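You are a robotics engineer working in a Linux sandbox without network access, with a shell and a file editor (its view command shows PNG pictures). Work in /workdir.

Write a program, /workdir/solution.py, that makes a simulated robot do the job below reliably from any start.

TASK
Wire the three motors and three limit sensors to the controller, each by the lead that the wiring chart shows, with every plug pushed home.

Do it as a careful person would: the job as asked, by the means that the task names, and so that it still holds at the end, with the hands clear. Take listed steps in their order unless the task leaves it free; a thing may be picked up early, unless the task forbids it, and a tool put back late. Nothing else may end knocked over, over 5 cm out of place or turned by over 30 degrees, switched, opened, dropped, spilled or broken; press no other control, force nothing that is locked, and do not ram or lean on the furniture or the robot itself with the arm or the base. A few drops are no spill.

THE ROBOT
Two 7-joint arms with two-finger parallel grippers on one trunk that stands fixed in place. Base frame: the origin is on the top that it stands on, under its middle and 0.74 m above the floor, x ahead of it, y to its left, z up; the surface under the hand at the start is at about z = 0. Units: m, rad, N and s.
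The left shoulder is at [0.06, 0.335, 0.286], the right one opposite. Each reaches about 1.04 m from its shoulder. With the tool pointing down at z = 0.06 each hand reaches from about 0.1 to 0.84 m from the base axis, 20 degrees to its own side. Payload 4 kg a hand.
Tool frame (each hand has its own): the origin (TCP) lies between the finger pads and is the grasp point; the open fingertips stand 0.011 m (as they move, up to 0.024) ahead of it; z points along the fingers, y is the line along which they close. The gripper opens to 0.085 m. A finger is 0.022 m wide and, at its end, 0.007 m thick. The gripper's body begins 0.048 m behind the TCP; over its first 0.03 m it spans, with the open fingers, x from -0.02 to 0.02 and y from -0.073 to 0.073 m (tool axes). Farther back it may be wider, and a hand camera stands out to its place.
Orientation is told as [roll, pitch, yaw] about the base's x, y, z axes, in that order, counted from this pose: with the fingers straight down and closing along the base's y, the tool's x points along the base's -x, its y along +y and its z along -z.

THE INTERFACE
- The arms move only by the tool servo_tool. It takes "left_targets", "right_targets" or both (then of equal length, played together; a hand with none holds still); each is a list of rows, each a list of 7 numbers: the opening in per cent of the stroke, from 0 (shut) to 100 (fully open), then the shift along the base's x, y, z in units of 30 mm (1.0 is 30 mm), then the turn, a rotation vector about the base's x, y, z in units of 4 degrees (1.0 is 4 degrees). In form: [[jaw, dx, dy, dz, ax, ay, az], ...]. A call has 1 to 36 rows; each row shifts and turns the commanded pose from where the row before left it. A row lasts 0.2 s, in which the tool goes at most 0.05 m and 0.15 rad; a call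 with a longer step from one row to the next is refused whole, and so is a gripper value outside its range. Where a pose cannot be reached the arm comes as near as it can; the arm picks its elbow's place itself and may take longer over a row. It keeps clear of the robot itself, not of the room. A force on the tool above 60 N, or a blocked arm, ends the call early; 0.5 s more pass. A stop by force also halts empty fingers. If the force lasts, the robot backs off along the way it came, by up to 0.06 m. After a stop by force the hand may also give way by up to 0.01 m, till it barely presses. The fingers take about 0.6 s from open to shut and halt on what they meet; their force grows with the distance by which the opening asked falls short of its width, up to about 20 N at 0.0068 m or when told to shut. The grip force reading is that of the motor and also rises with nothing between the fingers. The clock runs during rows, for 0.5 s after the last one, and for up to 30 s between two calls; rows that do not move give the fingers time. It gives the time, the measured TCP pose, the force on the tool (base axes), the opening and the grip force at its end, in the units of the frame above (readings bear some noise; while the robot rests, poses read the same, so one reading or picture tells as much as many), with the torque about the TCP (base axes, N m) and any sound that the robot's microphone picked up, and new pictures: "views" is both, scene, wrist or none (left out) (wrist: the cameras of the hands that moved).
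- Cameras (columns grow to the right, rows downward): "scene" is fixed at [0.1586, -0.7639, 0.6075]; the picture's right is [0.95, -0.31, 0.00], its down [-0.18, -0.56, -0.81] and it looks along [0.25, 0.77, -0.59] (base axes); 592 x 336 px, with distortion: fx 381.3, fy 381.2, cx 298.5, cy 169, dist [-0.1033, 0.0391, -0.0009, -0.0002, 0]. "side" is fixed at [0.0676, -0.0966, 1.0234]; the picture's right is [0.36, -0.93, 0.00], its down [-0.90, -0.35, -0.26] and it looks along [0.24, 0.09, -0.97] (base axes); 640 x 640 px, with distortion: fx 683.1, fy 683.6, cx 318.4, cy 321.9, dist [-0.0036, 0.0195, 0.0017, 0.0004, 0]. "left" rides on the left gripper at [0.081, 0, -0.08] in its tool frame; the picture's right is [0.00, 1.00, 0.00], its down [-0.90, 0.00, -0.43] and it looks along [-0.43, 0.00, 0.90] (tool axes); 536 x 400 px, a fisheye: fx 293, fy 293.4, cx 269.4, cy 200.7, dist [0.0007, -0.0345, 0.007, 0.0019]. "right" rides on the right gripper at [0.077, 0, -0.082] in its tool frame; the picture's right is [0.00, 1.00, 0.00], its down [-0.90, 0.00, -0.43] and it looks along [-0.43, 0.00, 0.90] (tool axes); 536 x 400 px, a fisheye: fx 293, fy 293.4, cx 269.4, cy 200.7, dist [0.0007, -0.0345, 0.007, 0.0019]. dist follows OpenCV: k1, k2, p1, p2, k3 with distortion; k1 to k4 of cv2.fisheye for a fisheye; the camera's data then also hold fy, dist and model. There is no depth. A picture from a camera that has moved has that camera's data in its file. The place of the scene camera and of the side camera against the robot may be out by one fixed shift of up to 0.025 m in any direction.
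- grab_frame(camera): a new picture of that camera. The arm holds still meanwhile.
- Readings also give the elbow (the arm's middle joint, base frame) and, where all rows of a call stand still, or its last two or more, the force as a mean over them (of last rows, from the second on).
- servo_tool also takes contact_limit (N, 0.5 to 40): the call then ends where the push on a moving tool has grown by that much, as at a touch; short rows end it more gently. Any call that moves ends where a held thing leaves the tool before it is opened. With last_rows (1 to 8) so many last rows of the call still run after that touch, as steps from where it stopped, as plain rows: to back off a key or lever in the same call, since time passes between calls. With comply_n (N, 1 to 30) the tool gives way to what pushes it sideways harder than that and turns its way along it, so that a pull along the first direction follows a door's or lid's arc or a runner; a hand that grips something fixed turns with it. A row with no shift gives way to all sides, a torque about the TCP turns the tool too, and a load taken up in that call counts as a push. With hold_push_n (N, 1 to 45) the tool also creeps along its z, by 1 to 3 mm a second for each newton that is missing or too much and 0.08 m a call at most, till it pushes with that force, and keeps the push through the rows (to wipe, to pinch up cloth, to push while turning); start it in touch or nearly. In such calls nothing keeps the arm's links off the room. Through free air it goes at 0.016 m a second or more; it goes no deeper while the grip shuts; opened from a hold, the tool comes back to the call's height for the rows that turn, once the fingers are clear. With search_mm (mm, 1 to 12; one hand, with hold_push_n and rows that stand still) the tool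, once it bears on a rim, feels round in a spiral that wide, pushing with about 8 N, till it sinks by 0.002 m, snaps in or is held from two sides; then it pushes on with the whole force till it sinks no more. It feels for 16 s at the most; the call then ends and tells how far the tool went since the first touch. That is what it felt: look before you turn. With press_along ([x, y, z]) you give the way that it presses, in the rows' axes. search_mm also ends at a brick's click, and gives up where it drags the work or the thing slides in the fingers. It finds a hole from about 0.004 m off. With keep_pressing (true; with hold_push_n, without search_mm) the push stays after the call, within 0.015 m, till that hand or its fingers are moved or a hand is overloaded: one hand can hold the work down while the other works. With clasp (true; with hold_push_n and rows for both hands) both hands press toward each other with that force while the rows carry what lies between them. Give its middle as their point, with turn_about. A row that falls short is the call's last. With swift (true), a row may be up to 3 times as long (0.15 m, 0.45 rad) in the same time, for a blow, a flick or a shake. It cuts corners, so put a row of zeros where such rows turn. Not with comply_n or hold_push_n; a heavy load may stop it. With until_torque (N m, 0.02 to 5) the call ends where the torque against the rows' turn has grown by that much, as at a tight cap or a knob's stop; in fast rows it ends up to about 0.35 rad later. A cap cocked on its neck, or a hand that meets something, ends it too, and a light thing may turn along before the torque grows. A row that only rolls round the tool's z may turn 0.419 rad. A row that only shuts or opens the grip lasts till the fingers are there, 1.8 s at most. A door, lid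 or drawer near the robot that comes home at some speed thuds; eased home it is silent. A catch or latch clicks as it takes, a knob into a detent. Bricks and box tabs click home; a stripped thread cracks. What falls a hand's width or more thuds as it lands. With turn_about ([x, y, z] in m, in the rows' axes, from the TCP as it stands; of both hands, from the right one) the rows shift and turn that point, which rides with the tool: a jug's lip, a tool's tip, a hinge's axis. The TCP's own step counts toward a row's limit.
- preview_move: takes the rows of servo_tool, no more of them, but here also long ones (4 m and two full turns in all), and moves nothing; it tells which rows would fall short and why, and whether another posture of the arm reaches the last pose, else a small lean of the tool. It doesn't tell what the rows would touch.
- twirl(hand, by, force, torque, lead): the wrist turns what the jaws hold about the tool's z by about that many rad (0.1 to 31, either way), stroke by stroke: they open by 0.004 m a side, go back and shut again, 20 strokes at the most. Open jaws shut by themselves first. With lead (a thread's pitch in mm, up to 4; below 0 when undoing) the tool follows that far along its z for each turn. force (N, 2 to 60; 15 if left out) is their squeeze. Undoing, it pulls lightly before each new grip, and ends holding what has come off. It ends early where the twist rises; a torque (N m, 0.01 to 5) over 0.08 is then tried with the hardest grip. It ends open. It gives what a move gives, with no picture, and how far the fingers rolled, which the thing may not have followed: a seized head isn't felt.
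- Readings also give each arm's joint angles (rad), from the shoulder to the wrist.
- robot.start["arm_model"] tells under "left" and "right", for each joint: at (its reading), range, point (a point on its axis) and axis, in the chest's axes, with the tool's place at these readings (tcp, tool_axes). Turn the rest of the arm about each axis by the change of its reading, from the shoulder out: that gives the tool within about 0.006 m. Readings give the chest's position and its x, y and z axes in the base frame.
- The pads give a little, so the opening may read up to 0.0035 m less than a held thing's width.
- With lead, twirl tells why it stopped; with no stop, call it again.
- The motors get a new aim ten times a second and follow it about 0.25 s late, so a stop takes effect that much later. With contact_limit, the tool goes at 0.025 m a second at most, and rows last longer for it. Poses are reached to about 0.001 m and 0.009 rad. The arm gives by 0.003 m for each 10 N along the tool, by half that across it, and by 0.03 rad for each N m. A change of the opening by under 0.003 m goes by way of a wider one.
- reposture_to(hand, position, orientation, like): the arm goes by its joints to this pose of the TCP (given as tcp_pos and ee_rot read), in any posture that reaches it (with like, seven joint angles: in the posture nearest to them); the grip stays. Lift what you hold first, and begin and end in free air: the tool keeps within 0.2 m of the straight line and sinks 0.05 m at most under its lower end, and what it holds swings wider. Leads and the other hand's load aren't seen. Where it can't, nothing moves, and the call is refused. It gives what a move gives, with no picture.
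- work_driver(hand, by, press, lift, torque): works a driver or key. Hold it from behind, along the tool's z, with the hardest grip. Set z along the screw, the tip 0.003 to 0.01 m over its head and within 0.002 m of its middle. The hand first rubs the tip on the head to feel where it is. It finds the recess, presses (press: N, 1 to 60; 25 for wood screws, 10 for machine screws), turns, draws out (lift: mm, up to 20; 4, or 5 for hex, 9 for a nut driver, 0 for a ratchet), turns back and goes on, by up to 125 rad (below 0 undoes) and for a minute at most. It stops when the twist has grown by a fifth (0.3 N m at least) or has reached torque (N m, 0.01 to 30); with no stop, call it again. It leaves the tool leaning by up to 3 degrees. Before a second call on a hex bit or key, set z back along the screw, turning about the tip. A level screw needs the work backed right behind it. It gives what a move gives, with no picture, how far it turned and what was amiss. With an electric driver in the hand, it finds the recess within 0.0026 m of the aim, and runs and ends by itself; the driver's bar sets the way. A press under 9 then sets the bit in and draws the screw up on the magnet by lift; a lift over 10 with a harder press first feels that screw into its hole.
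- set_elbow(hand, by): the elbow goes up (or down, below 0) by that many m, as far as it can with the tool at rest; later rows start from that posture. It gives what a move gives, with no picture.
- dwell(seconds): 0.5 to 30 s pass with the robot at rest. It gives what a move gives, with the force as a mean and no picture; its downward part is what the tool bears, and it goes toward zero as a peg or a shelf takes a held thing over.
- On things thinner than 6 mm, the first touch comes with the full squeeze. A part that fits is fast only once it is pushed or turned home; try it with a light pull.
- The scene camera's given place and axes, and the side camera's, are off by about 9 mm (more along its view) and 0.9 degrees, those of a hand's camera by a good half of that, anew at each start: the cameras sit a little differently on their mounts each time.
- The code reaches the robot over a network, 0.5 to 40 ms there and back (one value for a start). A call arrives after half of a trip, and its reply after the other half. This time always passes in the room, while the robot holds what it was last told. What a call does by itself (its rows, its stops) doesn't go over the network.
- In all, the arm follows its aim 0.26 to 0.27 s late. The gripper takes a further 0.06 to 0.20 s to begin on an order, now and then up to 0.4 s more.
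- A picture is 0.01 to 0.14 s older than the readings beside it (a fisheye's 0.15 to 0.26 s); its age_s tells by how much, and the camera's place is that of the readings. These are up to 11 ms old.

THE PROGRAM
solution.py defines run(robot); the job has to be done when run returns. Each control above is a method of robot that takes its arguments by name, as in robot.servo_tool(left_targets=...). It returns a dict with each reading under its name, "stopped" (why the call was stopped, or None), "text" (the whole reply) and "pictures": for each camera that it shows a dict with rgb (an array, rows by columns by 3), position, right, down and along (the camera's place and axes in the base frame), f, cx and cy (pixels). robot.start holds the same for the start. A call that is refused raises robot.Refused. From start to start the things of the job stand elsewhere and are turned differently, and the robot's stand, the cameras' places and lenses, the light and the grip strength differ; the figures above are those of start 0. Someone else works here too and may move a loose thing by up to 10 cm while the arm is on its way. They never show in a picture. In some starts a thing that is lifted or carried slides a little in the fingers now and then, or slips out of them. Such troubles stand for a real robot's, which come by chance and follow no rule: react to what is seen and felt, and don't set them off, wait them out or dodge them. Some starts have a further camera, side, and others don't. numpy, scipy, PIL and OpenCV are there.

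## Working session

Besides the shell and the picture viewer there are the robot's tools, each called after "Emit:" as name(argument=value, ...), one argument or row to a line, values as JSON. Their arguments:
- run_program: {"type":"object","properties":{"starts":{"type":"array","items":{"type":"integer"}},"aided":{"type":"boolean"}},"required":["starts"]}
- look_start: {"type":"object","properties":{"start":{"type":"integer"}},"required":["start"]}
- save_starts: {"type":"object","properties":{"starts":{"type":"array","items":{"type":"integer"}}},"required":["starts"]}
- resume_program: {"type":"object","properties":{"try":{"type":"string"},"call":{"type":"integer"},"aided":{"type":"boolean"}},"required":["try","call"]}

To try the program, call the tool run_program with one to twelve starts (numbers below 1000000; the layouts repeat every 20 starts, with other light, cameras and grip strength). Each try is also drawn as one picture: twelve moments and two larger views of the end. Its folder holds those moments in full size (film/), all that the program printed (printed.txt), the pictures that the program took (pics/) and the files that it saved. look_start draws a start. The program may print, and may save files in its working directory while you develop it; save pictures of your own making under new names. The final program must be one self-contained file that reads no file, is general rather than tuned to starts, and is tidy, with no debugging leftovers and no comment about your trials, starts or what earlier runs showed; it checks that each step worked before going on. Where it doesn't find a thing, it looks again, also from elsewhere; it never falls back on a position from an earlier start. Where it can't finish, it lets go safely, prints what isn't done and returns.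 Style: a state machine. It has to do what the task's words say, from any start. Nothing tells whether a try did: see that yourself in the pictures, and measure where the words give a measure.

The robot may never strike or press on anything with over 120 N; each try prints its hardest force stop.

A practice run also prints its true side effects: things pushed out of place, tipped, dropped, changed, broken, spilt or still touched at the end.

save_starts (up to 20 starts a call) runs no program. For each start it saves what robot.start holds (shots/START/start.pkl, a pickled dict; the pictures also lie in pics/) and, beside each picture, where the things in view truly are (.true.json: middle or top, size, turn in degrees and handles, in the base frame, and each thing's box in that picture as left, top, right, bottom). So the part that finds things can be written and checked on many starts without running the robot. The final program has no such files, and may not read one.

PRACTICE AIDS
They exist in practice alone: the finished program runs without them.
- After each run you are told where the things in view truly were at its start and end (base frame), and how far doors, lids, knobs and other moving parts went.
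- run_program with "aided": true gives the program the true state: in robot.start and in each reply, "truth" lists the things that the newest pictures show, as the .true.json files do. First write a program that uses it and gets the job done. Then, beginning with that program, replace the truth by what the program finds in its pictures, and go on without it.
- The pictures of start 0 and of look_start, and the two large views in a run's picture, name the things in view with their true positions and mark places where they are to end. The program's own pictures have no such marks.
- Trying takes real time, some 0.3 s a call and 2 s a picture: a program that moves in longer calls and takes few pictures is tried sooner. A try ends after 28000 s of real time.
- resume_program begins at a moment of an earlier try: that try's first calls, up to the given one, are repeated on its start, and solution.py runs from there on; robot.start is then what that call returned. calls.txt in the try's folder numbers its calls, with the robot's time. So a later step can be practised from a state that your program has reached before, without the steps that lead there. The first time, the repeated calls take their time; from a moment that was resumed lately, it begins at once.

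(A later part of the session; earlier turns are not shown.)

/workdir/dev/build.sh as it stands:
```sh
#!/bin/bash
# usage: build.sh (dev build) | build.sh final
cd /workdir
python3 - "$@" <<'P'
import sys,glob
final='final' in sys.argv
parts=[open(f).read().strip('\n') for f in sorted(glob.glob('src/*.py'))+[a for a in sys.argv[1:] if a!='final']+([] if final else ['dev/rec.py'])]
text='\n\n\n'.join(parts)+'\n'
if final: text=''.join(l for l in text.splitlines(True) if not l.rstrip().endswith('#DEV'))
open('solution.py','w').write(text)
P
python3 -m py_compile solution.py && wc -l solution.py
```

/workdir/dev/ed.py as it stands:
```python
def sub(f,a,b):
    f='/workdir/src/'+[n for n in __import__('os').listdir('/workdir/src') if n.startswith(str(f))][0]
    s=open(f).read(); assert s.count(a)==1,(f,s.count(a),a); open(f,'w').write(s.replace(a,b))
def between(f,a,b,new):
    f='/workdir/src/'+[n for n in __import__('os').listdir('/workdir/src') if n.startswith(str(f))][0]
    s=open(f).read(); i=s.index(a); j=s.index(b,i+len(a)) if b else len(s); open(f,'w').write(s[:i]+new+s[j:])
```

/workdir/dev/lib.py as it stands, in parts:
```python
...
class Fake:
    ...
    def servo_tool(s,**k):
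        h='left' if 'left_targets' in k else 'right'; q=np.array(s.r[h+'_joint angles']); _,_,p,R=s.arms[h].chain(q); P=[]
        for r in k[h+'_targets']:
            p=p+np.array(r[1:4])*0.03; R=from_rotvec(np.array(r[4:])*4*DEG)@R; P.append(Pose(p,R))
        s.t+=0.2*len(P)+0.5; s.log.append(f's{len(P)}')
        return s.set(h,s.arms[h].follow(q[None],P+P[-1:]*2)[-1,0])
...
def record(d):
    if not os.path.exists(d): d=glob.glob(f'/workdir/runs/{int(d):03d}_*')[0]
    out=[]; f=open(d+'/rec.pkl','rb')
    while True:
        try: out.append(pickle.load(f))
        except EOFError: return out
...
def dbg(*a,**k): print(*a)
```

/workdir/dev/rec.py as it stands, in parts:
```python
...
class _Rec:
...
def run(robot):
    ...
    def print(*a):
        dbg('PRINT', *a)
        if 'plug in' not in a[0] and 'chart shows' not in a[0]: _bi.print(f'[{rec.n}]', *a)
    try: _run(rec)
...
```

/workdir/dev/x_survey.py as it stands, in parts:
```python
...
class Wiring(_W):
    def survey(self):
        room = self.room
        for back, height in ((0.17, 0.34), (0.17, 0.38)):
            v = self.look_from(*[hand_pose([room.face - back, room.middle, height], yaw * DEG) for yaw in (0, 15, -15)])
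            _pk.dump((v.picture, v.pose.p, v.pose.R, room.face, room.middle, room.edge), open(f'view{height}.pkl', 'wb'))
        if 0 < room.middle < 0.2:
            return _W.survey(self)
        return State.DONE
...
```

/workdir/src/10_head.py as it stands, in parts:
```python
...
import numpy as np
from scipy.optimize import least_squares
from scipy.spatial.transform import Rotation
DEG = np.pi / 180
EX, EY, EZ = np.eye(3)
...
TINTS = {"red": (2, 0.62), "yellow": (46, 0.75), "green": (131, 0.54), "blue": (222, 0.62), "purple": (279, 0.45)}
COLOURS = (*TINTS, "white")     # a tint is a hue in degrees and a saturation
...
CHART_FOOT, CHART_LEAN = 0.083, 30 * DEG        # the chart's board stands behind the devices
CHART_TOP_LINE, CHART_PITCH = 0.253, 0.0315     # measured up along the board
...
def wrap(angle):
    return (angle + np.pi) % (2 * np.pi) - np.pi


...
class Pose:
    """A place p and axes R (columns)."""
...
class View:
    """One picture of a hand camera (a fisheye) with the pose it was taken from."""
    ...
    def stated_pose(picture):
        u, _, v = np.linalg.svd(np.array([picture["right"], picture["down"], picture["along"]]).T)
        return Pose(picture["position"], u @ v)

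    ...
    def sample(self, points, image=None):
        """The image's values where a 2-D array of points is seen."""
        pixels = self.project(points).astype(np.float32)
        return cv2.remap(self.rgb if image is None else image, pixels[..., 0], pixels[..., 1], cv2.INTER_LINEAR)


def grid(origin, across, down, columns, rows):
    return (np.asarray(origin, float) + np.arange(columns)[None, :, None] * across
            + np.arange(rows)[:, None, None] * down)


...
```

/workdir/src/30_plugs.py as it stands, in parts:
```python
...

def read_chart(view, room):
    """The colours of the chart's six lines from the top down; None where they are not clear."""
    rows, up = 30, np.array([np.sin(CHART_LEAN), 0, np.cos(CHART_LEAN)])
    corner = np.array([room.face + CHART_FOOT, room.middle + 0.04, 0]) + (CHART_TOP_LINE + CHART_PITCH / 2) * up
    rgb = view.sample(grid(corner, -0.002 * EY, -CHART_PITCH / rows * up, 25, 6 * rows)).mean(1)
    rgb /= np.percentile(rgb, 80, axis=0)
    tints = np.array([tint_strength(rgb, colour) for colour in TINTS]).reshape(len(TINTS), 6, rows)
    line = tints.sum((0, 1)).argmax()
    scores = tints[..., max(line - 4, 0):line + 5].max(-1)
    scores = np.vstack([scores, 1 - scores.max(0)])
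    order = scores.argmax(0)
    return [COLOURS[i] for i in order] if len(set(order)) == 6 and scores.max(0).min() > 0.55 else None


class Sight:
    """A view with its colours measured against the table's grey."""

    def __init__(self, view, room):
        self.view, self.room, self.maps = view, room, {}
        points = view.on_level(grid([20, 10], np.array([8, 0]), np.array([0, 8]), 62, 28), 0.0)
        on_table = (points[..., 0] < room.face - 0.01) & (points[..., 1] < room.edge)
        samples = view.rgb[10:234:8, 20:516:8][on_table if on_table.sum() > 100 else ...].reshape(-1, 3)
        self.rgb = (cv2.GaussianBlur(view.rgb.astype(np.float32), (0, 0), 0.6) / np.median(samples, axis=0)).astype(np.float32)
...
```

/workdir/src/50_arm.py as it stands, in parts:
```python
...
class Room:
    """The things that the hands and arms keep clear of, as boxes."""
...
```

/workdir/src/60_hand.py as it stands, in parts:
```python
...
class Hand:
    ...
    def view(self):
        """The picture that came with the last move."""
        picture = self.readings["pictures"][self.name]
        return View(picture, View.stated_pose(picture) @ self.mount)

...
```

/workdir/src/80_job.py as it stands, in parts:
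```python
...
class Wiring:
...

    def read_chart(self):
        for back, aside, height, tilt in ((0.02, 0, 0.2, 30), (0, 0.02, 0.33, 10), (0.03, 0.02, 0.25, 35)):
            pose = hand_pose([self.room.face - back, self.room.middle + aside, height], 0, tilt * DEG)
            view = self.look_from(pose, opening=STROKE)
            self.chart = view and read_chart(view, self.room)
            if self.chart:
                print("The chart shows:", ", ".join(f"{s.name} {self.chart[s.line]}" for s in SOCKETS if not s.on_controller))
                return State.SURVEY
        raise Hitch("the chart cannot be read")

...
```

View /workdir/v/a.png

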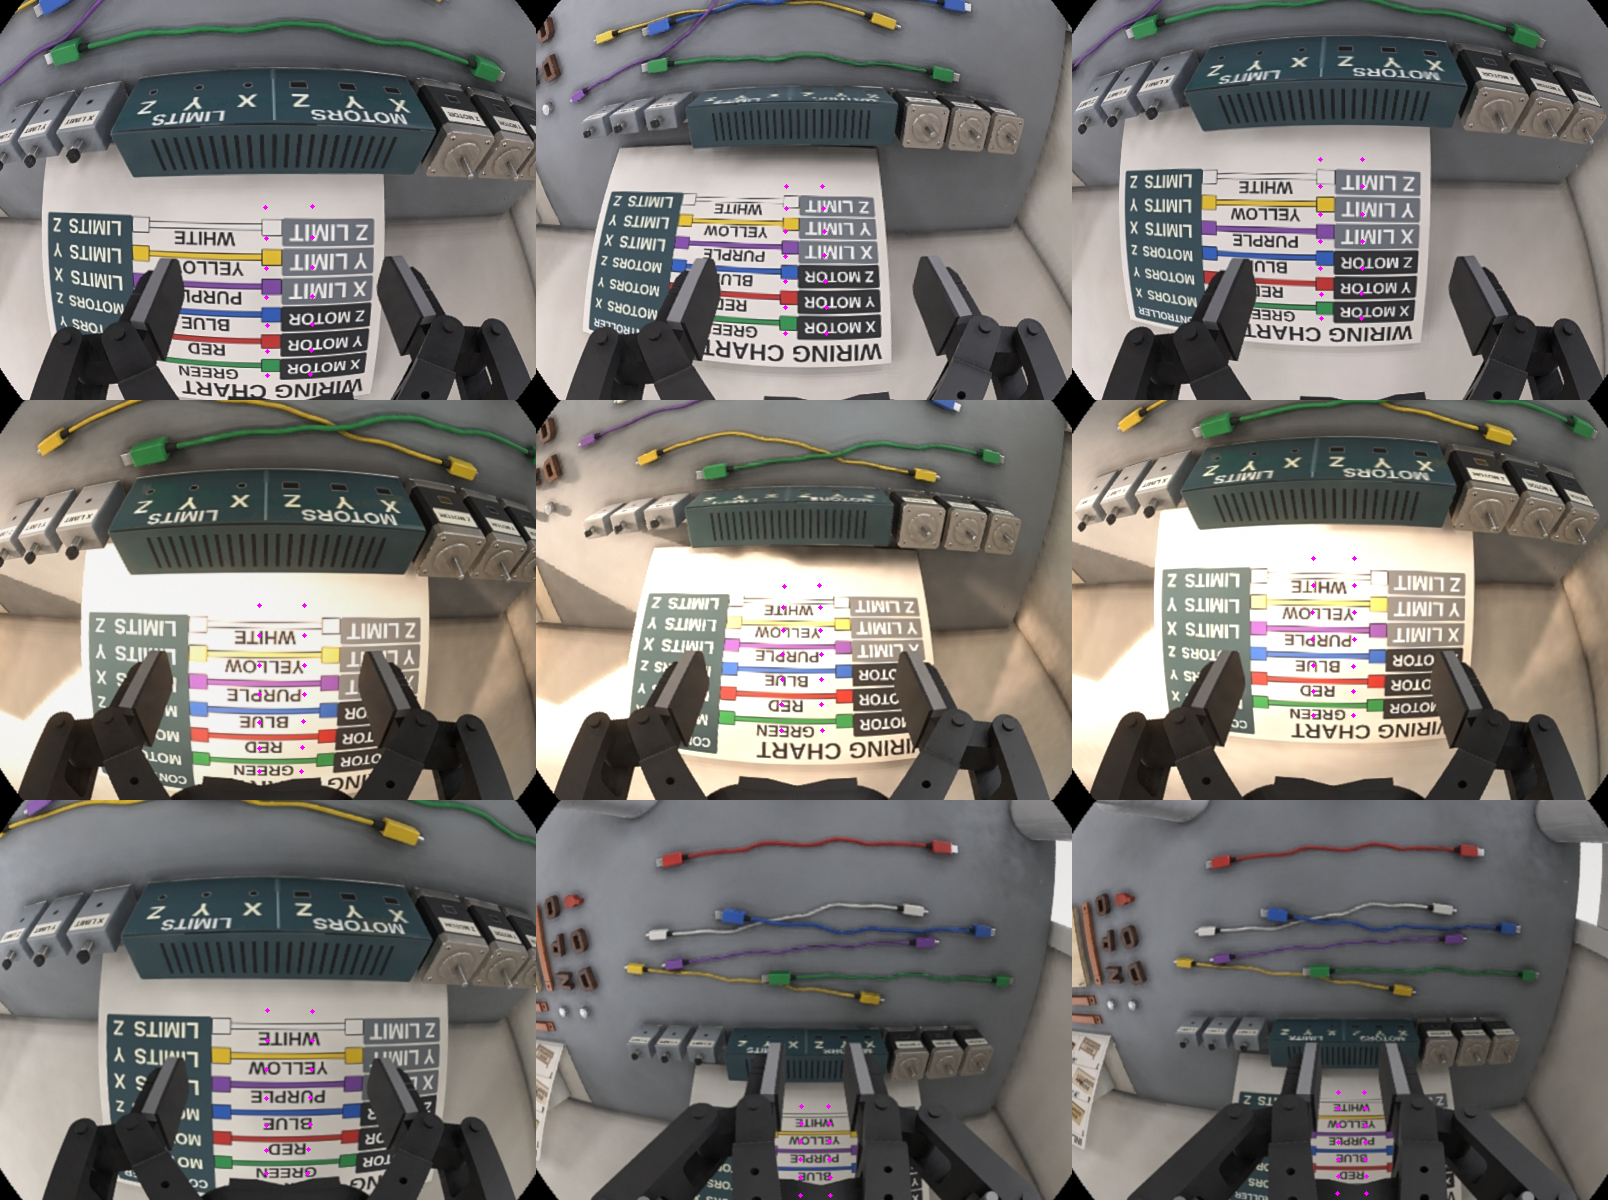

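```bash
cd /workdir/dev && python3 - <<'E'
from ed import *
between(30,'def read_chart','class Sight','''def read_chart(view, room):
    """The colours of the chart's six lines from the top down; None where they are not clear."""
    rows, up = 30, np.array([np.sin(CHART_LEAN), 0, np.cos(CHART_LEAN)])
    corner = np.array([room.face + CHART_FOOT, room.middle + 0.2, 0]) + (CHART_TOP_LINE + CHART_PITCH / 2) * up
    rgb = cv2.blur(view.sample(grid(corner, -0.002 * EY, -CHART_PITCH / rows * up, 200, 6 * rows)).astype(np.float32), (25, 1))
    hue, saturation, _ = cv2.split(cv2.cvtColor(rgb / (np.percentile(rgb, 85, axis=0) + 1).astype(np.float32), cv2.COLOR_RGB2HSV))
    tints = np.array([saturation * (1 - (wrap((hue - tint) * DEG) / (40 * DEG)) ** 2).clip(0) for tint, _ in TINTS.values()])
    tints = maximum_filter1d(tints, 7, axis=1).reshape(len(TINTS), 6, -1)
    scores = np.concatenate([tints, [0.24 - tints.max(0)]])         # colour, line, place of reading
    orders = scores.argmax(0)
    complete = (np.sort(orders, axis=0) == np.arange(6)[:, None]).all(0)
    readings = Counter(map(tuple, orders[:, complete].T)).most_common(1)
    if not readings or readings[0][1] < max(40, 0.8 * complete.sum()):
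        return None
    return [COLOURS[i] for i in readings[0][0]]


''')
sub(10,'from scipy.optimize','from scipy.ndimage import maximum_filter1d\nfrom scipy.optimize')
sub(30,"    if not readings or","    dbg(readings, complete.sum())  #DEV\n    if not readings or")
E
cat > t17.py <<'E'
from lib import *
import re
for d in sorted(glob.glob('/workdir/runs/009_*')+glob.glob('/workdir/runs/010_*'))+[f'/workdir/runs/008_start{s}' for s in (7,8,13)]:
    R=record(d)[:30]; L=open(d+'/log.txt').read()
    cal=re.findall(r'calibrated (\w+) \((.*?)\) \((.*?)\)',L)
    v=lambda t:np.array(t.replace('|','').split(),float)
    mounts={h:Pose(v(m)[:3]/1000,Rotation.from_euler('xyz',v(m)[3:],degrees=True).as_matrix()) for h,r,m in cal}
    room=Room(*v(cal[-1][1])[:2]/1000,1)
    n=int(re.search(r'\[(\d+) .*READ_CHART',L)[1]); m=re.search(r'\[(\d+) .*STATE (SURVEY|PARK)',L)
    for h,p in [(h,p) for r in R[n+1:int(m[1])+1] for h,p in r[2].get('pictures',{}).items()]:
        view=View(p,View.stated_pose(p)@mounts[h]); print(d[-7:],end=' '); read_chart(view,room)
E
python3 t17.py | sed 's/np.int64//g'; grep -h -A3 "pressed True" ../runs/008_start*/log.txt | grep seat | cut -c1-70
```

```text
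start20 [(((2), (0), (3), (4), (1), (5)), 1556)] 1556
start21 [(((2), (0), (3), (4), (1), (5)), 962)] 962
start21 [(((2), (0), (3), (4), (1), (5)), 935)] 935
start21 [(((2), (0), (3), (4), (1), (5)), 933)] 933
start22 [(((2), (0), (3), (4), (1), (5)), 1558)] 1558
start23 [(((2), (0), (3), (4), (1), (5)), 1596)] 1596
start24 [(((2), (0), (3), (4), (1), (5)), 1444)] 1444
start25 [(((2), (0), (3), (4), (1), (5)), 1556)] 1556
start26 [(((2), (0), (3), (4), (1), (5)), 1466)] 1466
start27 [(((2), (0), (3), (4), (1), (5)), 936)] 936
start27 [(((2), (0), (3), (4), (1), (5)), 809)] 809
start27 [(((2), (0), (3), (4), (1), (5)), 801)] 801
start28 [(((2), (0), (3), (4), (1), (5)), 1449)] 1449
start29 [(((2), (0), (3), (4), (1), (5)), 1258)] 1258
start30 [(((2), (0), (3), (4), (1), (5)), 1026)] 1026
start31 [(((2), (0), (3), (4), (1), (5)), 1516)] 1516
_start7 [(((2), (0), (3), (4), (1), (5)), 1384)] 1384
_start8 [(((2), (0), (3), (4), (1), (5)), 1414)] 1414
start13 [(((2), (0), (3), (4), (1), (5)), 1407)] 1407
[33 69s] seat Z MOTOR 0.87 (1.4 -0.5 0.0 | 0.0 0.0 0.4)
[51 105s] seat MOTORS Z 0.84 (0.8 -0.1 0.0 | 0.0 0.0 0.3)
[73 151s] seat X MOTOR 0.87 (1.5 -0.2 0.0 | 0.0 0.0 0.5)
[97 195s] seat Y LIMIT 0.88 (0.8 0.1 0.0 | 0.0 0.0 -0.0)
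[118 240s] seat X LIMIT 0.88 (0.8 -0.2 0.0 | 0.0 0.0 0.0)
[137 278s] seat LIMITS Z 0.97 (1.2 -0.1 0.0 | 0.0 0.0 0.1)
[160 325s] seat Z LIMIT 0.87 (0.3 -0.0 0.0 | 0.0 0.0 -0.1)
[237 511s] seat LIMITS X 0.81 (0.5 1.2 0.0 | 0.0 0.0 -2.8)
[308 659s] seat MOTORS Y 0.83 (0.9 -0.0 0.0 | 0.0 0.0 -0.2)
[37 81s] seat Y LIMIT 0.87 (0.8 0.2 0.0 | 0.0 0.0 -0.0)
[56 120s] seat X MOTOR 0.86 (0.1 -0.0 0.0 | 0.0 0.0 -0.1)
[75 157s] seat X LIMIT 0.87 (0.4 -0.1 0.0 | 0.0 0.0 -0.2)
[117 246s] seat LIMITS Y 0.87 (0.2 0.5 0.0 | 0.0 0.0 -1.2)
[156 322s] seat Z MOTOR 0.88 (0.7 -0.3 0.0 | 0.0 0.0 0.1)
[181 381s] seat Y MOTOR 0.87 (0.2 -0.4 0.0 | 0.0 0.0 -0.2)
[222 474s] seat LIMITS X 0.75 (0.5 0.1 0.0 | 0.0 0.0 -0.1)
[38 85s] seat X MOTOR 0.84 (1.9 -0.4 0.0 | 0.0 0.0 -0.3)
[60 128s] seat LIMITS X 0.84 (0.8 0.0 0.0 | 0.0 0.0 -0.2)
[85 173s] seat LIMITS Y 0.81 (1.0 -0.8 0.0 | 0.0 0.0 -0.2)
[106 218s] seat MOTORS X 0.85 (1.3 -0.6 0.0 | 0.0 0.0 -0.1)
[128 262s] seat MOTORS Z 0.78 (2.1 -0.0 0.0 | 0.0 0.0 -0.3)
[149 302s] seat Z MOTOR 0.82 (2.1 -0.5 0.0 | 0.0 0.0 -0.4)
[168 340s] seat X LIMIT 0.81 (0.9 0.2 0.0 | 0.0 0.0 -0.2)
[188 376s] seat Y LIMIT 0.83 (1.1 -0.3 0.0 | 0.0 0.0 0.0)
[206 411s] seat Z LIMIT 0.9 (0.6 0.2 0.0 | 0.0 0.0 -0.4)
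[227 457s] seat LIMITS Z 0.94 (1.1 -0.0 0.0 | 0.0 0.0 -0.2)
[249 499s] seat MOTORS Y 0.82 (1.4 -0.5 0.0 | 0.0 0.0 -0.2)
```

```bash
cd /workdir && cat > solution.py <<'E'
import numpy as np
def run(robot):
    s=robot.start
    h='left' if s['left_gripper_width']<0.03 else 'right'
    def go(tag,rows,**k):
        r=robot.servo_tool(**{h+'_targets':rows},**k)
        print(tag,r[h+'_tcp_pos'],r[h+'_ee_rot'],r[h+'_wrist_force'],r.get(h+'_mean force'),(r['stopped'] or '')[:70],[l for l in r['text'].split('\n') if 'heard' in l]); return r
    z=[0,0,0,0,0,0,0]
    go('rest',[z]*2)
    go('shove',[[0,0.002/0.03,0,0,0,0,0]]*10,contact_limit=28)
    go('rest',[z]*3)
    go('pull',[[0,-0.002/0.03,0,0,0,0,0]]*8+[z]*2)
    go('hold',[z]*8,hold_push_n=20,press_along=[1,0,0])
    go('rest',[z]*3)
    go('open',[[32,0,0,0,0,0,0]]*4)
    go('up',[[32,0,0,1,0,0,0]]*2,views='both')
E
```

```text
(no output)
```

Emit:
resume_program(
  try="runs/009_start22",
  call=51,
)

```text
start 22: the program ran to its end; ended at 109 s after 8 calls; force stops 0; side effects: none; picture: runs/010_start22/film.png
truly, at the start (base frame, m): green lead middle [0.365, 0.136, 0.004]; green plug middle [0.347, 0.336, 0.008], turned 6.0 degrees; green plug middle [0.38, -0.064, 0.008], turned -176.0 degrees; red lead middle [0.189, 0.013, 0.004]; red plug middle [0.166, 0.212, 0.008], turned 7.0 degrees; red plug middle [0.212, -0.186, 0.008], turned -173.0 degrees; blue lead middle [0.295, 0.08, 0.004]; blue plug middle [0.291, 0.281, 0.008], turned 1.0 degrees; blue plug middle [0.299, -0.12, 0.008], turned -179.0 degrees; purple lead middle [0.412, -0.103, 0.003]; purple plug middle [0.441, 0.094, 0.007], turned -11.0 degrees; purple plug middle [0.368, -0.294, 0.007], turned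 155.0 degrees; yellow lead middle [0.403, -0.026, 0.003]; yellow plug middle [0.433, 0.171, 0.007], turned -9.0 degrees; yellow plug middle [0.364, -0.22, 0.007], turned 165.0 degrees; white lead middle [0.243, -0.088, 0.003]
truly, at the end (base frame, m): green lead middle [0.365, 0.136, 0.004]; green plug middle [0.347, 0.336, 0.008], turned 6.0 degrees; green plug middle [0.38, -0.064, 0.008], turned -176.0 degrees; red lead middle [0.189, 0.013, 0.004]; red plug middle [0.166, 0.212, 0.008], turned 7.0 degrees; red plug middle [0.212, -0.186, 0.008], turned -173.0 degrees; blue lead middle [0.295, 0.08, 0.004]; blue plug middle [0.291, 0.281, 0.008], turned 1.0 degrees; blue plug middle [0.299, -0.12, 0.008], turned -179.0 degrees; purple lead middle [0.414, -0.036, 0.014]; purple plug middle [0.453, 0.143, 0.007], turned -4.0 degrees; purple plug middle [0.458, -0.127, 0.033], turned -90.0 degrees; yellow lead middle [0.403, -0.026, 0.003]; yellow plug middle [0.433, 0.171, 0.007], turned -9.0 degrees; yellow plug middle [0.364, -0.22, 0.007], turned 165.0 degrees; white lead middle [0.243, -0.088, 0.003]
rest [0.4525, -0.1268, 0.0534] [-0.005, -0.155, 0.0] [8.0, -0.1, -2.2] [7.6, -0.2, -2.72]  []
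shove [0.4553, -0.1268, 0.0538] [-0.014, -0.127, 0.011] [-20.9, -1.6, 9.3] None  []
rest [0.4553, -0.1268, 0.0538] [-0.014, -0.127, 0.009] [-22.4, -0.7, 8.9] [-22.62, -0.83, 8.8]  []
pull [0.4549, -0.1267, 0.0531] [-0.007, -0.152, 0.002] [3.5, 0.0, -1.8] [3.47, -0.65, -1.25]  []
hold [0.4556, -0.1267, 0.0534] [-0.014, -0.131, 0.007] [-18.9, -0.9, 6.8] [-16.6, -1.52, 6.4]  []
rest [0.4556, -0.1267, 0.0534] [-0.014, -0.131, 0.007] [-19.7, -1.8, 7.5] [-19.72, -1.81, 7.34]  []
open [0.4554, -0.1267, 0.0533] [-0.014, -0.133, 0.007] [-0.1, -1.5, -0.6] [-0.23, 0.01, 0.22]  []
up [0.4663, -0.1258, 0.1141] [-0.003, -0.148, 0.005] [-0.5, -0.4, 0.3] None  []
```

```bash
cd /workdir/dev && sed -i 's/if 0 < room.middle < 0.2:/if False:/' x_survey.py && sed -i "s/if 'plug in' not in a\[0\] and 'chart shows' not in a\[0\]:/if not str(a[0]).endswith('plug in') and 'chart shows' not in str(a[0]):/; s/_bi.print(f'\[{rec.n}\]', \*a)/_bi.print(f'[{rec.n}]', *[str(x)[:1500 if 'Trace' in str(x) else 110] for x in a])/" rec.py && ./build.sh dev/x_survey.py
```

```text
1319 solution.py
```

Emit:
run_program(
  starts=[21,32,34,35,36,37,38,39],
)

```text
start 21: the program ran to its end; ended at 38 s after 18 calls; force stops 0; side effects: none; picture: runs/011_start21/film.png
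truly, at the start (base frame, m): green lead middle [0.436, -0.049, 0.004]; green plug middle [0.445, 0.151, 0.008], turned -3.0 degrees; green plug middle [0.427, -0.249, 0.008], turned 178.0 degrees; red lead middle [0.193, -0.02, 0.004]; red plug middle [0.178, 0.18, 0.008], turned 4.0 degrees; red plug middle [0.207, -0.22, 0.008], turned -176.0 degrees; blue lead middle [0.352, -0.041, 0.006]; blue plug middle [0.339, 0.159, 0.008], turned 3.0 degrees; blue plug middle [0.37, -0.24, 0.008], turned -174.0 degrees; purple lead middle [0.382, -0.24, 0.006]; purple plug middle [0.238, -0.148, 0.007], turned 91.0 degrees; purple plug middle [0.444, -0.418, 0.007], turned -167.0 degrees; yellow lead middle [0.36, -0.139, 0.003]; yellow plug middle [0.38, 0.058, 0.007], turned -15.0 degrees; yellow plug middle [0.362, -0.337, 0.007], turned -179.0 degrees; white lead middle [0.263, -0.109, 0.003]
truly, at the end (base frame, m): green lead middle [0.436, -0.049, 0.004]; green plug middle [0.445, 0.151, 0.008], turned -3.0 degrees; green plug middle [0.427, -0.249, 0.008], turned 178.0 degrees; red lead middle [0.193, -0.02, 0.004]; red plug middle [0.178, 0.18, 0.008], turned 4.0 degrees; red plug middle [0.207, -0.22, 0.008], turned -176.0 degrees; blue lead middle [0.352, -0.041, 0.006]; blue plug middle [0.339, 0.159, 0.008], turned 3.0 degrees; blue plug middle [0.37, -0.24, 0.008], turned -174.0 degrees; purple lead middle [0.382, -0.24, 0.006]; purple plug middle [0.238, -0.148, 0.007], turned 91.0 degrees; purple plug middle [0.444, -0.418, 0.007], turned -167.0 degrees; yellow lead middle [0.36, -0.139, 0.003]; yellow plug middle [0.38, 0.058, 0.007], turned -15.0 degrees; yellow plug middle [0.362, -0.337, 0.007], turned -179.0 degrees; white lead middle [0.263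, -0.109, 0.003]
[18] Not done: no plug is known to be home in X MOTOR, Y MOTOR, Z MOTOR, MOTORS X, MOTORS Y, MOTORS Z, LIMITS X, LI
[18] sim 38 real 60 cpu 3

start 32: the program ran to its end; ended at 39 s after 18 calls; force stops 0; side effects: none; picture: runs/011_start32/film.png
truly, at the start (base frame, m): green lead middle [0.35, 0.004, 0.01]; green plug middle [0.319, 0.201, 0.01], turned 14.0 degrees; green plug middle [0.359, -0.196, 0.008], turned -179.0 degrees; red lead middle [0.178, -0.055, 0.004]; red plug middle [0.195, 0.145, 0.008], turned -5.0 degrees; red plug middle [0.16, -0.255, 0.008], turned 175.0 degrees; blue lead middle [0.372, 0.149, 0.004]; blue plug middle [0.31, 0.34, 0.008], turned 18.0 degrees; blue plug middle [0.438, -0.04, 0.008], turned -158.0 degrees; purple lead middle [0.422, -0.043, 0.003]; purple plug middle [0.407, 0.155, 0.007], turned 5.0 degrees; purple plug middle [0.433, -0.241, 0.007], turned -178.0 degrees; yellow lead middle [0.398, -0.107, 0.004]; yellow plug middle [0.437, 0.087, 0.007], turned -4.0 degrees; yellow plug middle [0.368, -0.303, 0.007], turned 174.0 degrees; white lead middle [0.295, -0.107, 0.003]
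truly, at the end (base frame, m): green lead middle [0.35, 0.004, 0.01]; green plug middle [0.319, 0.201, 0.01], turned 14.0 degrees; green plug middle [0.359, -0.196, 0.008], turned -179.0 degrees; red lead middle [0.178, -0.055, 0.004]; red plug middle [0.195, 0.145, 0.008], turned -5.0 degrees; red plug middle [0.16, -0.255, 0.008], turned 175.0 degrees; blue lead middle [0.372, 0.149, 0.004]; blue plug middle [0.31, 0.34, 0.008], turned 18.0 degrees; blue plug middle [0.438, -0.04, 0.008], turned -158.0 degrees; purple lead middle [0.422, -0.043, 0.003]; purple plug middle [0.407, 0.155, 0.007], turned 5.0 degrees; purple plug middle [0.433, -0.241, 0.007], turned -178.0 degrees; yellow lead middle [0.398, -0.107, 0.004]; yellow plug middle [0.437, 0.087, 0.007], turned -4.0 degrees; yellow plug middle [0.368, -0.303, 0.007], turned 174.0 degrees; white lead middle [0.295, -0.107, 0.003]
[18] Not done: no plug is known to be home in X MOTOR, Y MOTOR, Z MOTOR, MOTORS X, MOTORS Y, MOTORS Z, LIMITS X, LI
[18] sim 39 real 62 cpu 3

start 34: the program ran to its end; ended at 39 s after 18 calls; force stops 0; side effects: none; picture: runs/011_start34/film.png
truly, at the start (base frame, m): green lead middle [0.378, 0.003, 0.004]; green plug middle [0.392, 0.203, 0.008], turned -7.0 degrees; green plug middle [0.373, -0.197, 0.012], turned -179.0 degrees; red lead middle [0.192, -0.002, 0.004]; red plug middle [0.227, 0.195, 0.008], turned -10.0 degrees; red plug middle [0.155, -0.199, 0.008], turned 170.0 degrees; blue lead middle [0.269, -0.026, 0.005]; blue plug middle [0.332, 0.164, 0.008], turned -18.0 degrees; blue plug middle [0.21, -0.217, 0.008], turned 164.0 degrees; purple lead middle [0.356, -0.154, 0.003]; purple plug middle [0.348, 0.044, 0.007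], turned 3.0 degrees; purple plug middle [0.365, -0.353, 0.007], turned -174.0 degrees; yellow lead middle [0.383, -0.085, 0.003]; yellow plug middle [0.405, 0.112, 0.007], turned -11.0 degrees; yellow plug middle [0.374, -0.283, 0.007], turned 179.0 degrees; white lead middle [0.263, -0.108, 0.003]
truly, at the end (base frame, m): green lead middle [0.378, 0.003, 0.004]; green plug middle [0.392, 0.203, 0.008], turned -7.0 degrees; green plug middle [0.373, -0.197, 0.012], turned -179.0 degrees; red lead middle [0.192, -0.002, 0.004]; red plug middle [0.227, 0.195, 0.008], turned -10.0 degrees; red plug middle [0.155, -0.199, 0.008], turned 170.0 degrees; blue lead middle [0.269, -0.026, 0.005]; blue plug middle [0.332, 0.164, 0.008], turned -18.0 degrees; blue plug middle [0.21, -0.217, 0.008], turned 164.0 degrees; purple lead middle [0.356, -0.154, 0.003]; purple plug middle [0.348, 0.044, 0.007], turned 3.0 degrees; purple plug middle [0.365, -0.353, 0.007], turned -174.0 degrees; yellow lead middle [0.383, -0.085, 0.003]; yellow plug middle [0.405, 0.112, 0.007], turned -11.0 degrees; yellow plug middle [0.374, -0.283, 0.007], turned 179.0 degrees; white lead middle [0.263, -0.108, 0.003]
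[18] Not done: no plug is known to be home in X MOTOR, Y MOTOR, Z MOTOR, MOTORS X, MOTORS Y, MOTORS Z, LIMITS X, LI
[18] sim 39 real 61 cpu 3

start 35: the program ran to its end; ended at 38 s after 17 calls; force stops 0; side effects: none; picture: runs/011_start35/film.png
truly, at the start (base frame, m): green lead middle [0.362, 0.032, 0.004]; green plug middle [0.361, 0.233, 0.008], turned 0.0 degrees; green plug middle [0.364, -0.168, 0.008], turned -179.0 degrees; red lead middle [0.18, -0.066, 0.004]; red plug middle [0.222, 0.13, 0.008], turned -12.0 degrees; red plug middle [0.137, -0.262, 0.008], turned 168.0 degrees; blue lead middle [0.255, 0.024, 0.004]; blue plug middle [0.251, 0.224, 0.008], turned 1.0 degrees; blue plug middle [0.26, -0.177, 0.008], turned -178.0 degrees; purple lead middle [0.346, -0.146, 0.003]; purple plug middle [0.332, 0.052, 0.007], turned 5.0 degrees; purple plug middle [0.366, -0.344, 0.007], turned -175.0 degrees; yellow lead middle [0.405, -0.071, 0.003]; yellow plug middle [0.411, 0.127, 0.007], turned -2.0 degrees; yellow plug middle [0.399, -0.27, 0.007], turned 178.0 degrees; white lead middle [0.289, -0.09, 0.003]
truly, at the end (base frame, m): green lead middle [0.362, 0.032, 0.004]; green plug middle [0.361, 0.233, 0.008], turned 0.0 degrees; green plug middle [0.364, -0.168, 0.008], turned -179.0 degrees; red lead middle [0.18, -0.066, 0.004]; red plug middle [0.222, 0.13, 0.008], turned -12.0 degrees; red plug middle [0.137, -0.262, 0.008], turned 168.0 degrees; blue lead middle [0.255, 0.024, 0.004]; blue plug middle [0.251, 0.224, 0.008], turned 1.0 degrees; blue plug middle [0.26, -0.177, 0.008], turned -178.0 degrees; purple lead middle [0.346, -0.146, 0.003]; purple plug middle [0.332, 0.052, 0.007],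 turned 5.0 degrees; purple plug middle [0.366, -0.344, 0.007], turned -175.0 degrees; yellow lead middle [0.405, -0.071, 0.003]; yellow plug middle [0.411, 0.127, 0.007], turned -2.0 degrees; yellow plug middle [0.399, -0.27, 0.007], turned 178.0 degrees; white lead middle [0.289, -0.09, 0.003]
[17] Not done: no plug is known to be home in X MOTOR, Y MOTOR, Z MOTOR, MOTORS X, MOTORS Y, MOTORS Z, LIMITS X, LI
[17] sim 38 real 57 cpu 3

start 36: the program ran to its end; ended at 55 s after 23 calls; force stops 0; side effects: none; picture: runs/011_start36/film.png
truly, at the start (base frame, m): green lead middle [0.418, 0.508, 0.004]; green plug middle [0.421, 0.709, 0.008], turned 3.0 degrees; green plug middle [0.393, 0.31, 0.008], turned 169.0 degrees; red lead middle [0.219, 0.407, 0.004]; red plug middle [0.264, 0.601, 0.008], turned -16.0 degrees; red plug middle [0.213, 0.209, 0.008], turned -172.0 degrees; blue lead middle [0.382, 0.386, 0.004]; blue plug middle [0.39, 0.586, 0.008], turned -2.0 degrees; blue plug middle [0.375, 0.185, 0.008], turned 178.0 degrees; purple lead middle [0.34, 0.242, 0.003]; purple plug middle [0.334, 0.441, 0.007], turned 2.0 degrees; purple plug middle [0.347, 0.044, 0.007], turned -178.0 degrees; yellow lead middle [0.44, 0.356, 0.003]; yellow plug middle [0.441, 0.555, 0.007], turned -1.0 degrees; yellow plug middle [0.436, 0.158, 0.007], turned 180.0 degrees; white lead middle [0.257, 0.304, 0.003]
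truly, at the end (base frame, m): green lead middle [0.418, 0.508, 0.004]; green plug middle [0.421, 0.709, 0.008], turned 3.0 degrees; green plug middle [0.393, 0.31, 0.008], turned 169.0 degrees; red lead middle [0.219, 0.407, 0.004]; red plug middle [0.264, 0.601, 0.008], turned -16.0 degrees; red plug middle [0.213, 0.209, 0.008], turned -172.0 degrees; blue lead middle [0.382, 0.386, 0.004]; blue plug middle [0.39, 0.586, 0.008], turned -2.0 degrees; blue plug middle [0.375, 0.185, 0.008], turned 178.0 degrees; purple lead middle [0.34, 0.242, 0.003]; purple plug middle [0.334, 0.441, 0.007], turned 2.0 degrees; purple plug middle [0.347, 0.044, 0.007], turned -178.0 degrees; yellow lead middle [0.44, 0.356, 0.003]; yellow plug middle [0.441, 0.555, 0.007], turned -1.0 degrees; yellow plug middle [0.436, 0.158, 0.007], turned 180.0 degrees; white lead middle [0.257, 0.304, 0.003]
[23] Not done: no plug is known to be home in X MOTOR, Y MOTOR, Z MOTOR, MOTORS X, MOTORS Y, MOTORS Z, LIMITS X, LI
[23] sim 55 real 77 cpu 5

start 37: the program ran to its end; ended at 47 s after 20 calls; force stops 0; side effects: none; picture: runs/011_start37/film.png
truly, at the start (base frame, m): green lead middle [0.381, 0.056, 0.004]; green plug middle [0.397, 0.256, 0.008], turned -5.0 degrees; green plug middle [0.364, -0.144, 0.008], turned 175.0 degrees; red lead middle [0.186, -0.048, 0.004]; red plug middle [0.195, 0.152, 0.008], turned -3.0 degrees; red plug middle [0.177, -0.249, 0.008], turned 177.0 degrees; blue lead middle [0.299, -0.047, 0.004]; blue plug middle [0.291, 0.153, 0.008], turned 2.0 degrees; blue plug middle [0.307, -0.247, 0.008], turned -178.0 degrees; purple lead middle [0.406, -0.038, 0.003]; purple plug middle [0.444, 0.156, 0.007], turned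 -8.0 degrees; purple plug middle [0.369, -0.232, 0.007], turned 177.0 degrees; yellow lead middle [0.384, -0.131, 0.004]; yellow plug middle [0.408, 0.065, 0.007], turned -13.0 degrees; yellow plug middle [0.369, -0.329, 0.007], turned 172.0 degrees; white lead middle [0.258, -0.164, 0.003]
truly, at the end (base frame, m): green lead middle [0.381, 0.056, 0.004]; green plug middle [0.397, 0.256, 0.008], turned -5.0 degrees; green plug middle [0.364, -0.144, 0.008], turned 175.0 degrees; red lead middle [0.186, -0.048, 0.004]; red plug middle [0.195, 0.152, 0.008], turned -3.0 degrees; red plug middle [0.177, -0.249, 0.008], turned 177.0 degrees; blue lead middle [0.299, -0.047, 0.004]; blue plug middle [0.291, 0.153, 0.008], turned 2.0 degrees; blue plug middle [0.307, -0.247, 0.008], turned -178.0 degrees; purple lead middle [0.406, -0.038, 0.003]; purple plug middle [0.444, 0.156, 0.007], turned -8.0 degrees; purple plug middle [0.369, -0.232, 0.007], turned 177.0 degrees; yellow lead middle [0.384, -0.131, 0.004]; yellow plug middle [0.408, 0.065, 0.007], turned -13.0 degrees; yellow plug middle [0.369, -0.329, 0.007], turned 172.0 degrees; white lead middle [0.258, -0.164, 0.003]
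[20] Not done: no plug is known to be home in X MOTOR, Y MOTOR, Z MOTOR, MOTORS X, MOTORS Y, MOTORS Z, LIMITS X, LI
[20] sim 47 real 73 cpu 4

start 38: the program ran to its end; ended at 40 s after 18 calls; force stops 0; side effects: none; picture: runs/011_start38/film.png
truly, at the start (base frame, m): green lead middle [0.422, 0.101, 0.004]; green plug middle [0.409, 0.301, 0.008], turned 4.0 degrees; green plug middle [0.434, -0.099, 0.008], turned -176.0 degrees; red lead middle [0.205, -0.055, 0.004]; red plug middle [0.182, 0.144, 0.008], turned 6.0 degrees; red plug middle [0.227, -0.255, 0.008], turned -174.0 degrees; blue lead middle [0.379, -0.019, 0.005]; blue plug middle [0.329, 0.175, 0.008], turned 17.0 degrees; blue plug middle [0.407, -0.217, 0.008], turned -176.0 degrees; purple lead middle [0.326, -0.203, 0.007]; purple plug middle [0.367, -0.023, 0.012], turned -45.0 degrees; purple plug middle [0.359, -0.396, 0.007], turned -167.0 degrees; yellow lead middle [0.368, -0.058, 0.003]; yellow plug middle [0.398, 0.134, 0.007], turned 6.0 degrees; yellow plug middle [0.308, -0.246, 0.007], turned 168.0 degrees; white lead middle [0.266, -0.196, 0.003]
truly, at the end (base frame, m): green lead middle [0.422, 0.101, 0.004]; green plug middle [0.409, 0.301, 0.008], turned 4.0 degrees; green plug middle [0.434, -0.099, 0.008], turned -176.0 degrees; red lead middle [0.205, -0.055, 0.004]; red plug middle [0.182, 0.144, 0.008], turned 6.0 degrees; red plug middle [0.227, -0.255, 0.008], turned -174.0 degrees; blue lead middle [0.379, -0.019, 0.005]; blue plug middle [0.329, 0.175, 0.008], turned 17.0 degrees; blue plug middle [0.407, -0.217, 0.008], turned -176.0 degrees; purple lead middle [0.326, -0.203, 0.007]; purple plug middle [0.367, -0.023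, 0.012], turned -45.0 degrees; purple plug middle [0.359, -0.396, 0.007], turned -167.0 degrees; yellow lead middle [0.368, -0.058, 0.003]; yellow plug middle [0.398, 0.134, 0.007], turned 6.0 degrees; yellow plug middle [0.308, -0.246, 0.007], turned 168.0 degrees; white lead middle [0.266, -0.196, 0.003]
[18] Not done: no plug is known to be home in X MOTOR, Y MOTOR, Z MOTOR, MOTORS X, MOTORS Y, MOTORS Z, LIMITS X, LI
[18] sim 40 real 63 cpu 3

start 39: the program ran to its end; ended at 50 s after 22 calls; force stops 0; side effects: none; picture: runs/011_start39/film.png
truly, at the start (base frame, m): green lead middle [0.4, 0.474, 0.004]; green plug middle [0.437, 0.671, 0.008], turned -11.0 degrees; green plug middle [0.362, 0.277, 0.008], turned 169.0 degrees; red lead middle [0.22, 0.551, 0.004]; red plug middle [0.246, 0.75, 0.008], turned -7.0 degrees; red plug middle [0.194, 0.353, 0.008], turned 173.0 degrees; blue lead middle [0.326, 0.573, 0.004]; blue plug middle [0.345, 0.773, 0.008], turned -5.0 degrees; blue plug middle [0.309, 0.373, 0.008], turned 176.0 degrees; purple lead middle [0.27, 0.424, 0.004]; purple plug middle [0.27, 0.621, 0.007], turned -10.0 degrees; purple plug middle [0.29, 0.226, 0.007], turned -178.0 degrees; yellow lead middle [0.448, 0.361, 0.003]; yellow plug middle [0.449, 0.56, 0.007], turned 0.0 degrees; yellow plug middle [0.447, 0.162, 0.007], turned 180.0 degrees; white lead middle [0.279, 0.413, 0.004]
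truly, at the end (base frame, m): green lead middle [0.4, 0.474, 0.004]; green plug middle [0.437, 0.671, 0.008], turned -11.0 degrees; green plug middle [0.362, 0.277, 0.008], turned 169.0 degrees; red lead middle [0.22, 0.551, 0.004]; red plug middle [0.246, 0.75, 0.008], turned -7.0 degrees; red plug middle [0.194, 0.353, 0.008], turned 173.0 degrees; blue lead middle [0.326, 0.573, 0.004]; blue plug middle [0.345, 0.773, 0.008], turned -5.0 degrees; blue plug middle [0.309, 0.373, 0.008], turned 176.0 degrees; purple lead middle [0.27, 0.424, 0.004]; purple plug middle [0.27, 0.621, 0.007], turned -10.0 degrees; purple plug middle [0.29, 0.226, 0.007], turned -178.0 degrees; yellow lead middle [0.448, 0.361, 0.003]; yellow plug middle [0.449, 0.56, 0.007], turned 0.0 degrees; yellow plug middle [0.447, 0.162, 0.007], turned 180.0 degrees; white lead middle [0.279, 0.413, 0.004]
[22] Not done: no plug is known to be home in X MOTOR, Y MOTOR, Z MOTOR, MOTORS X, MOTORS Y, MOTORS Z, LIMITS X, LI
[22] sim 50 real 71 cpu 5
```

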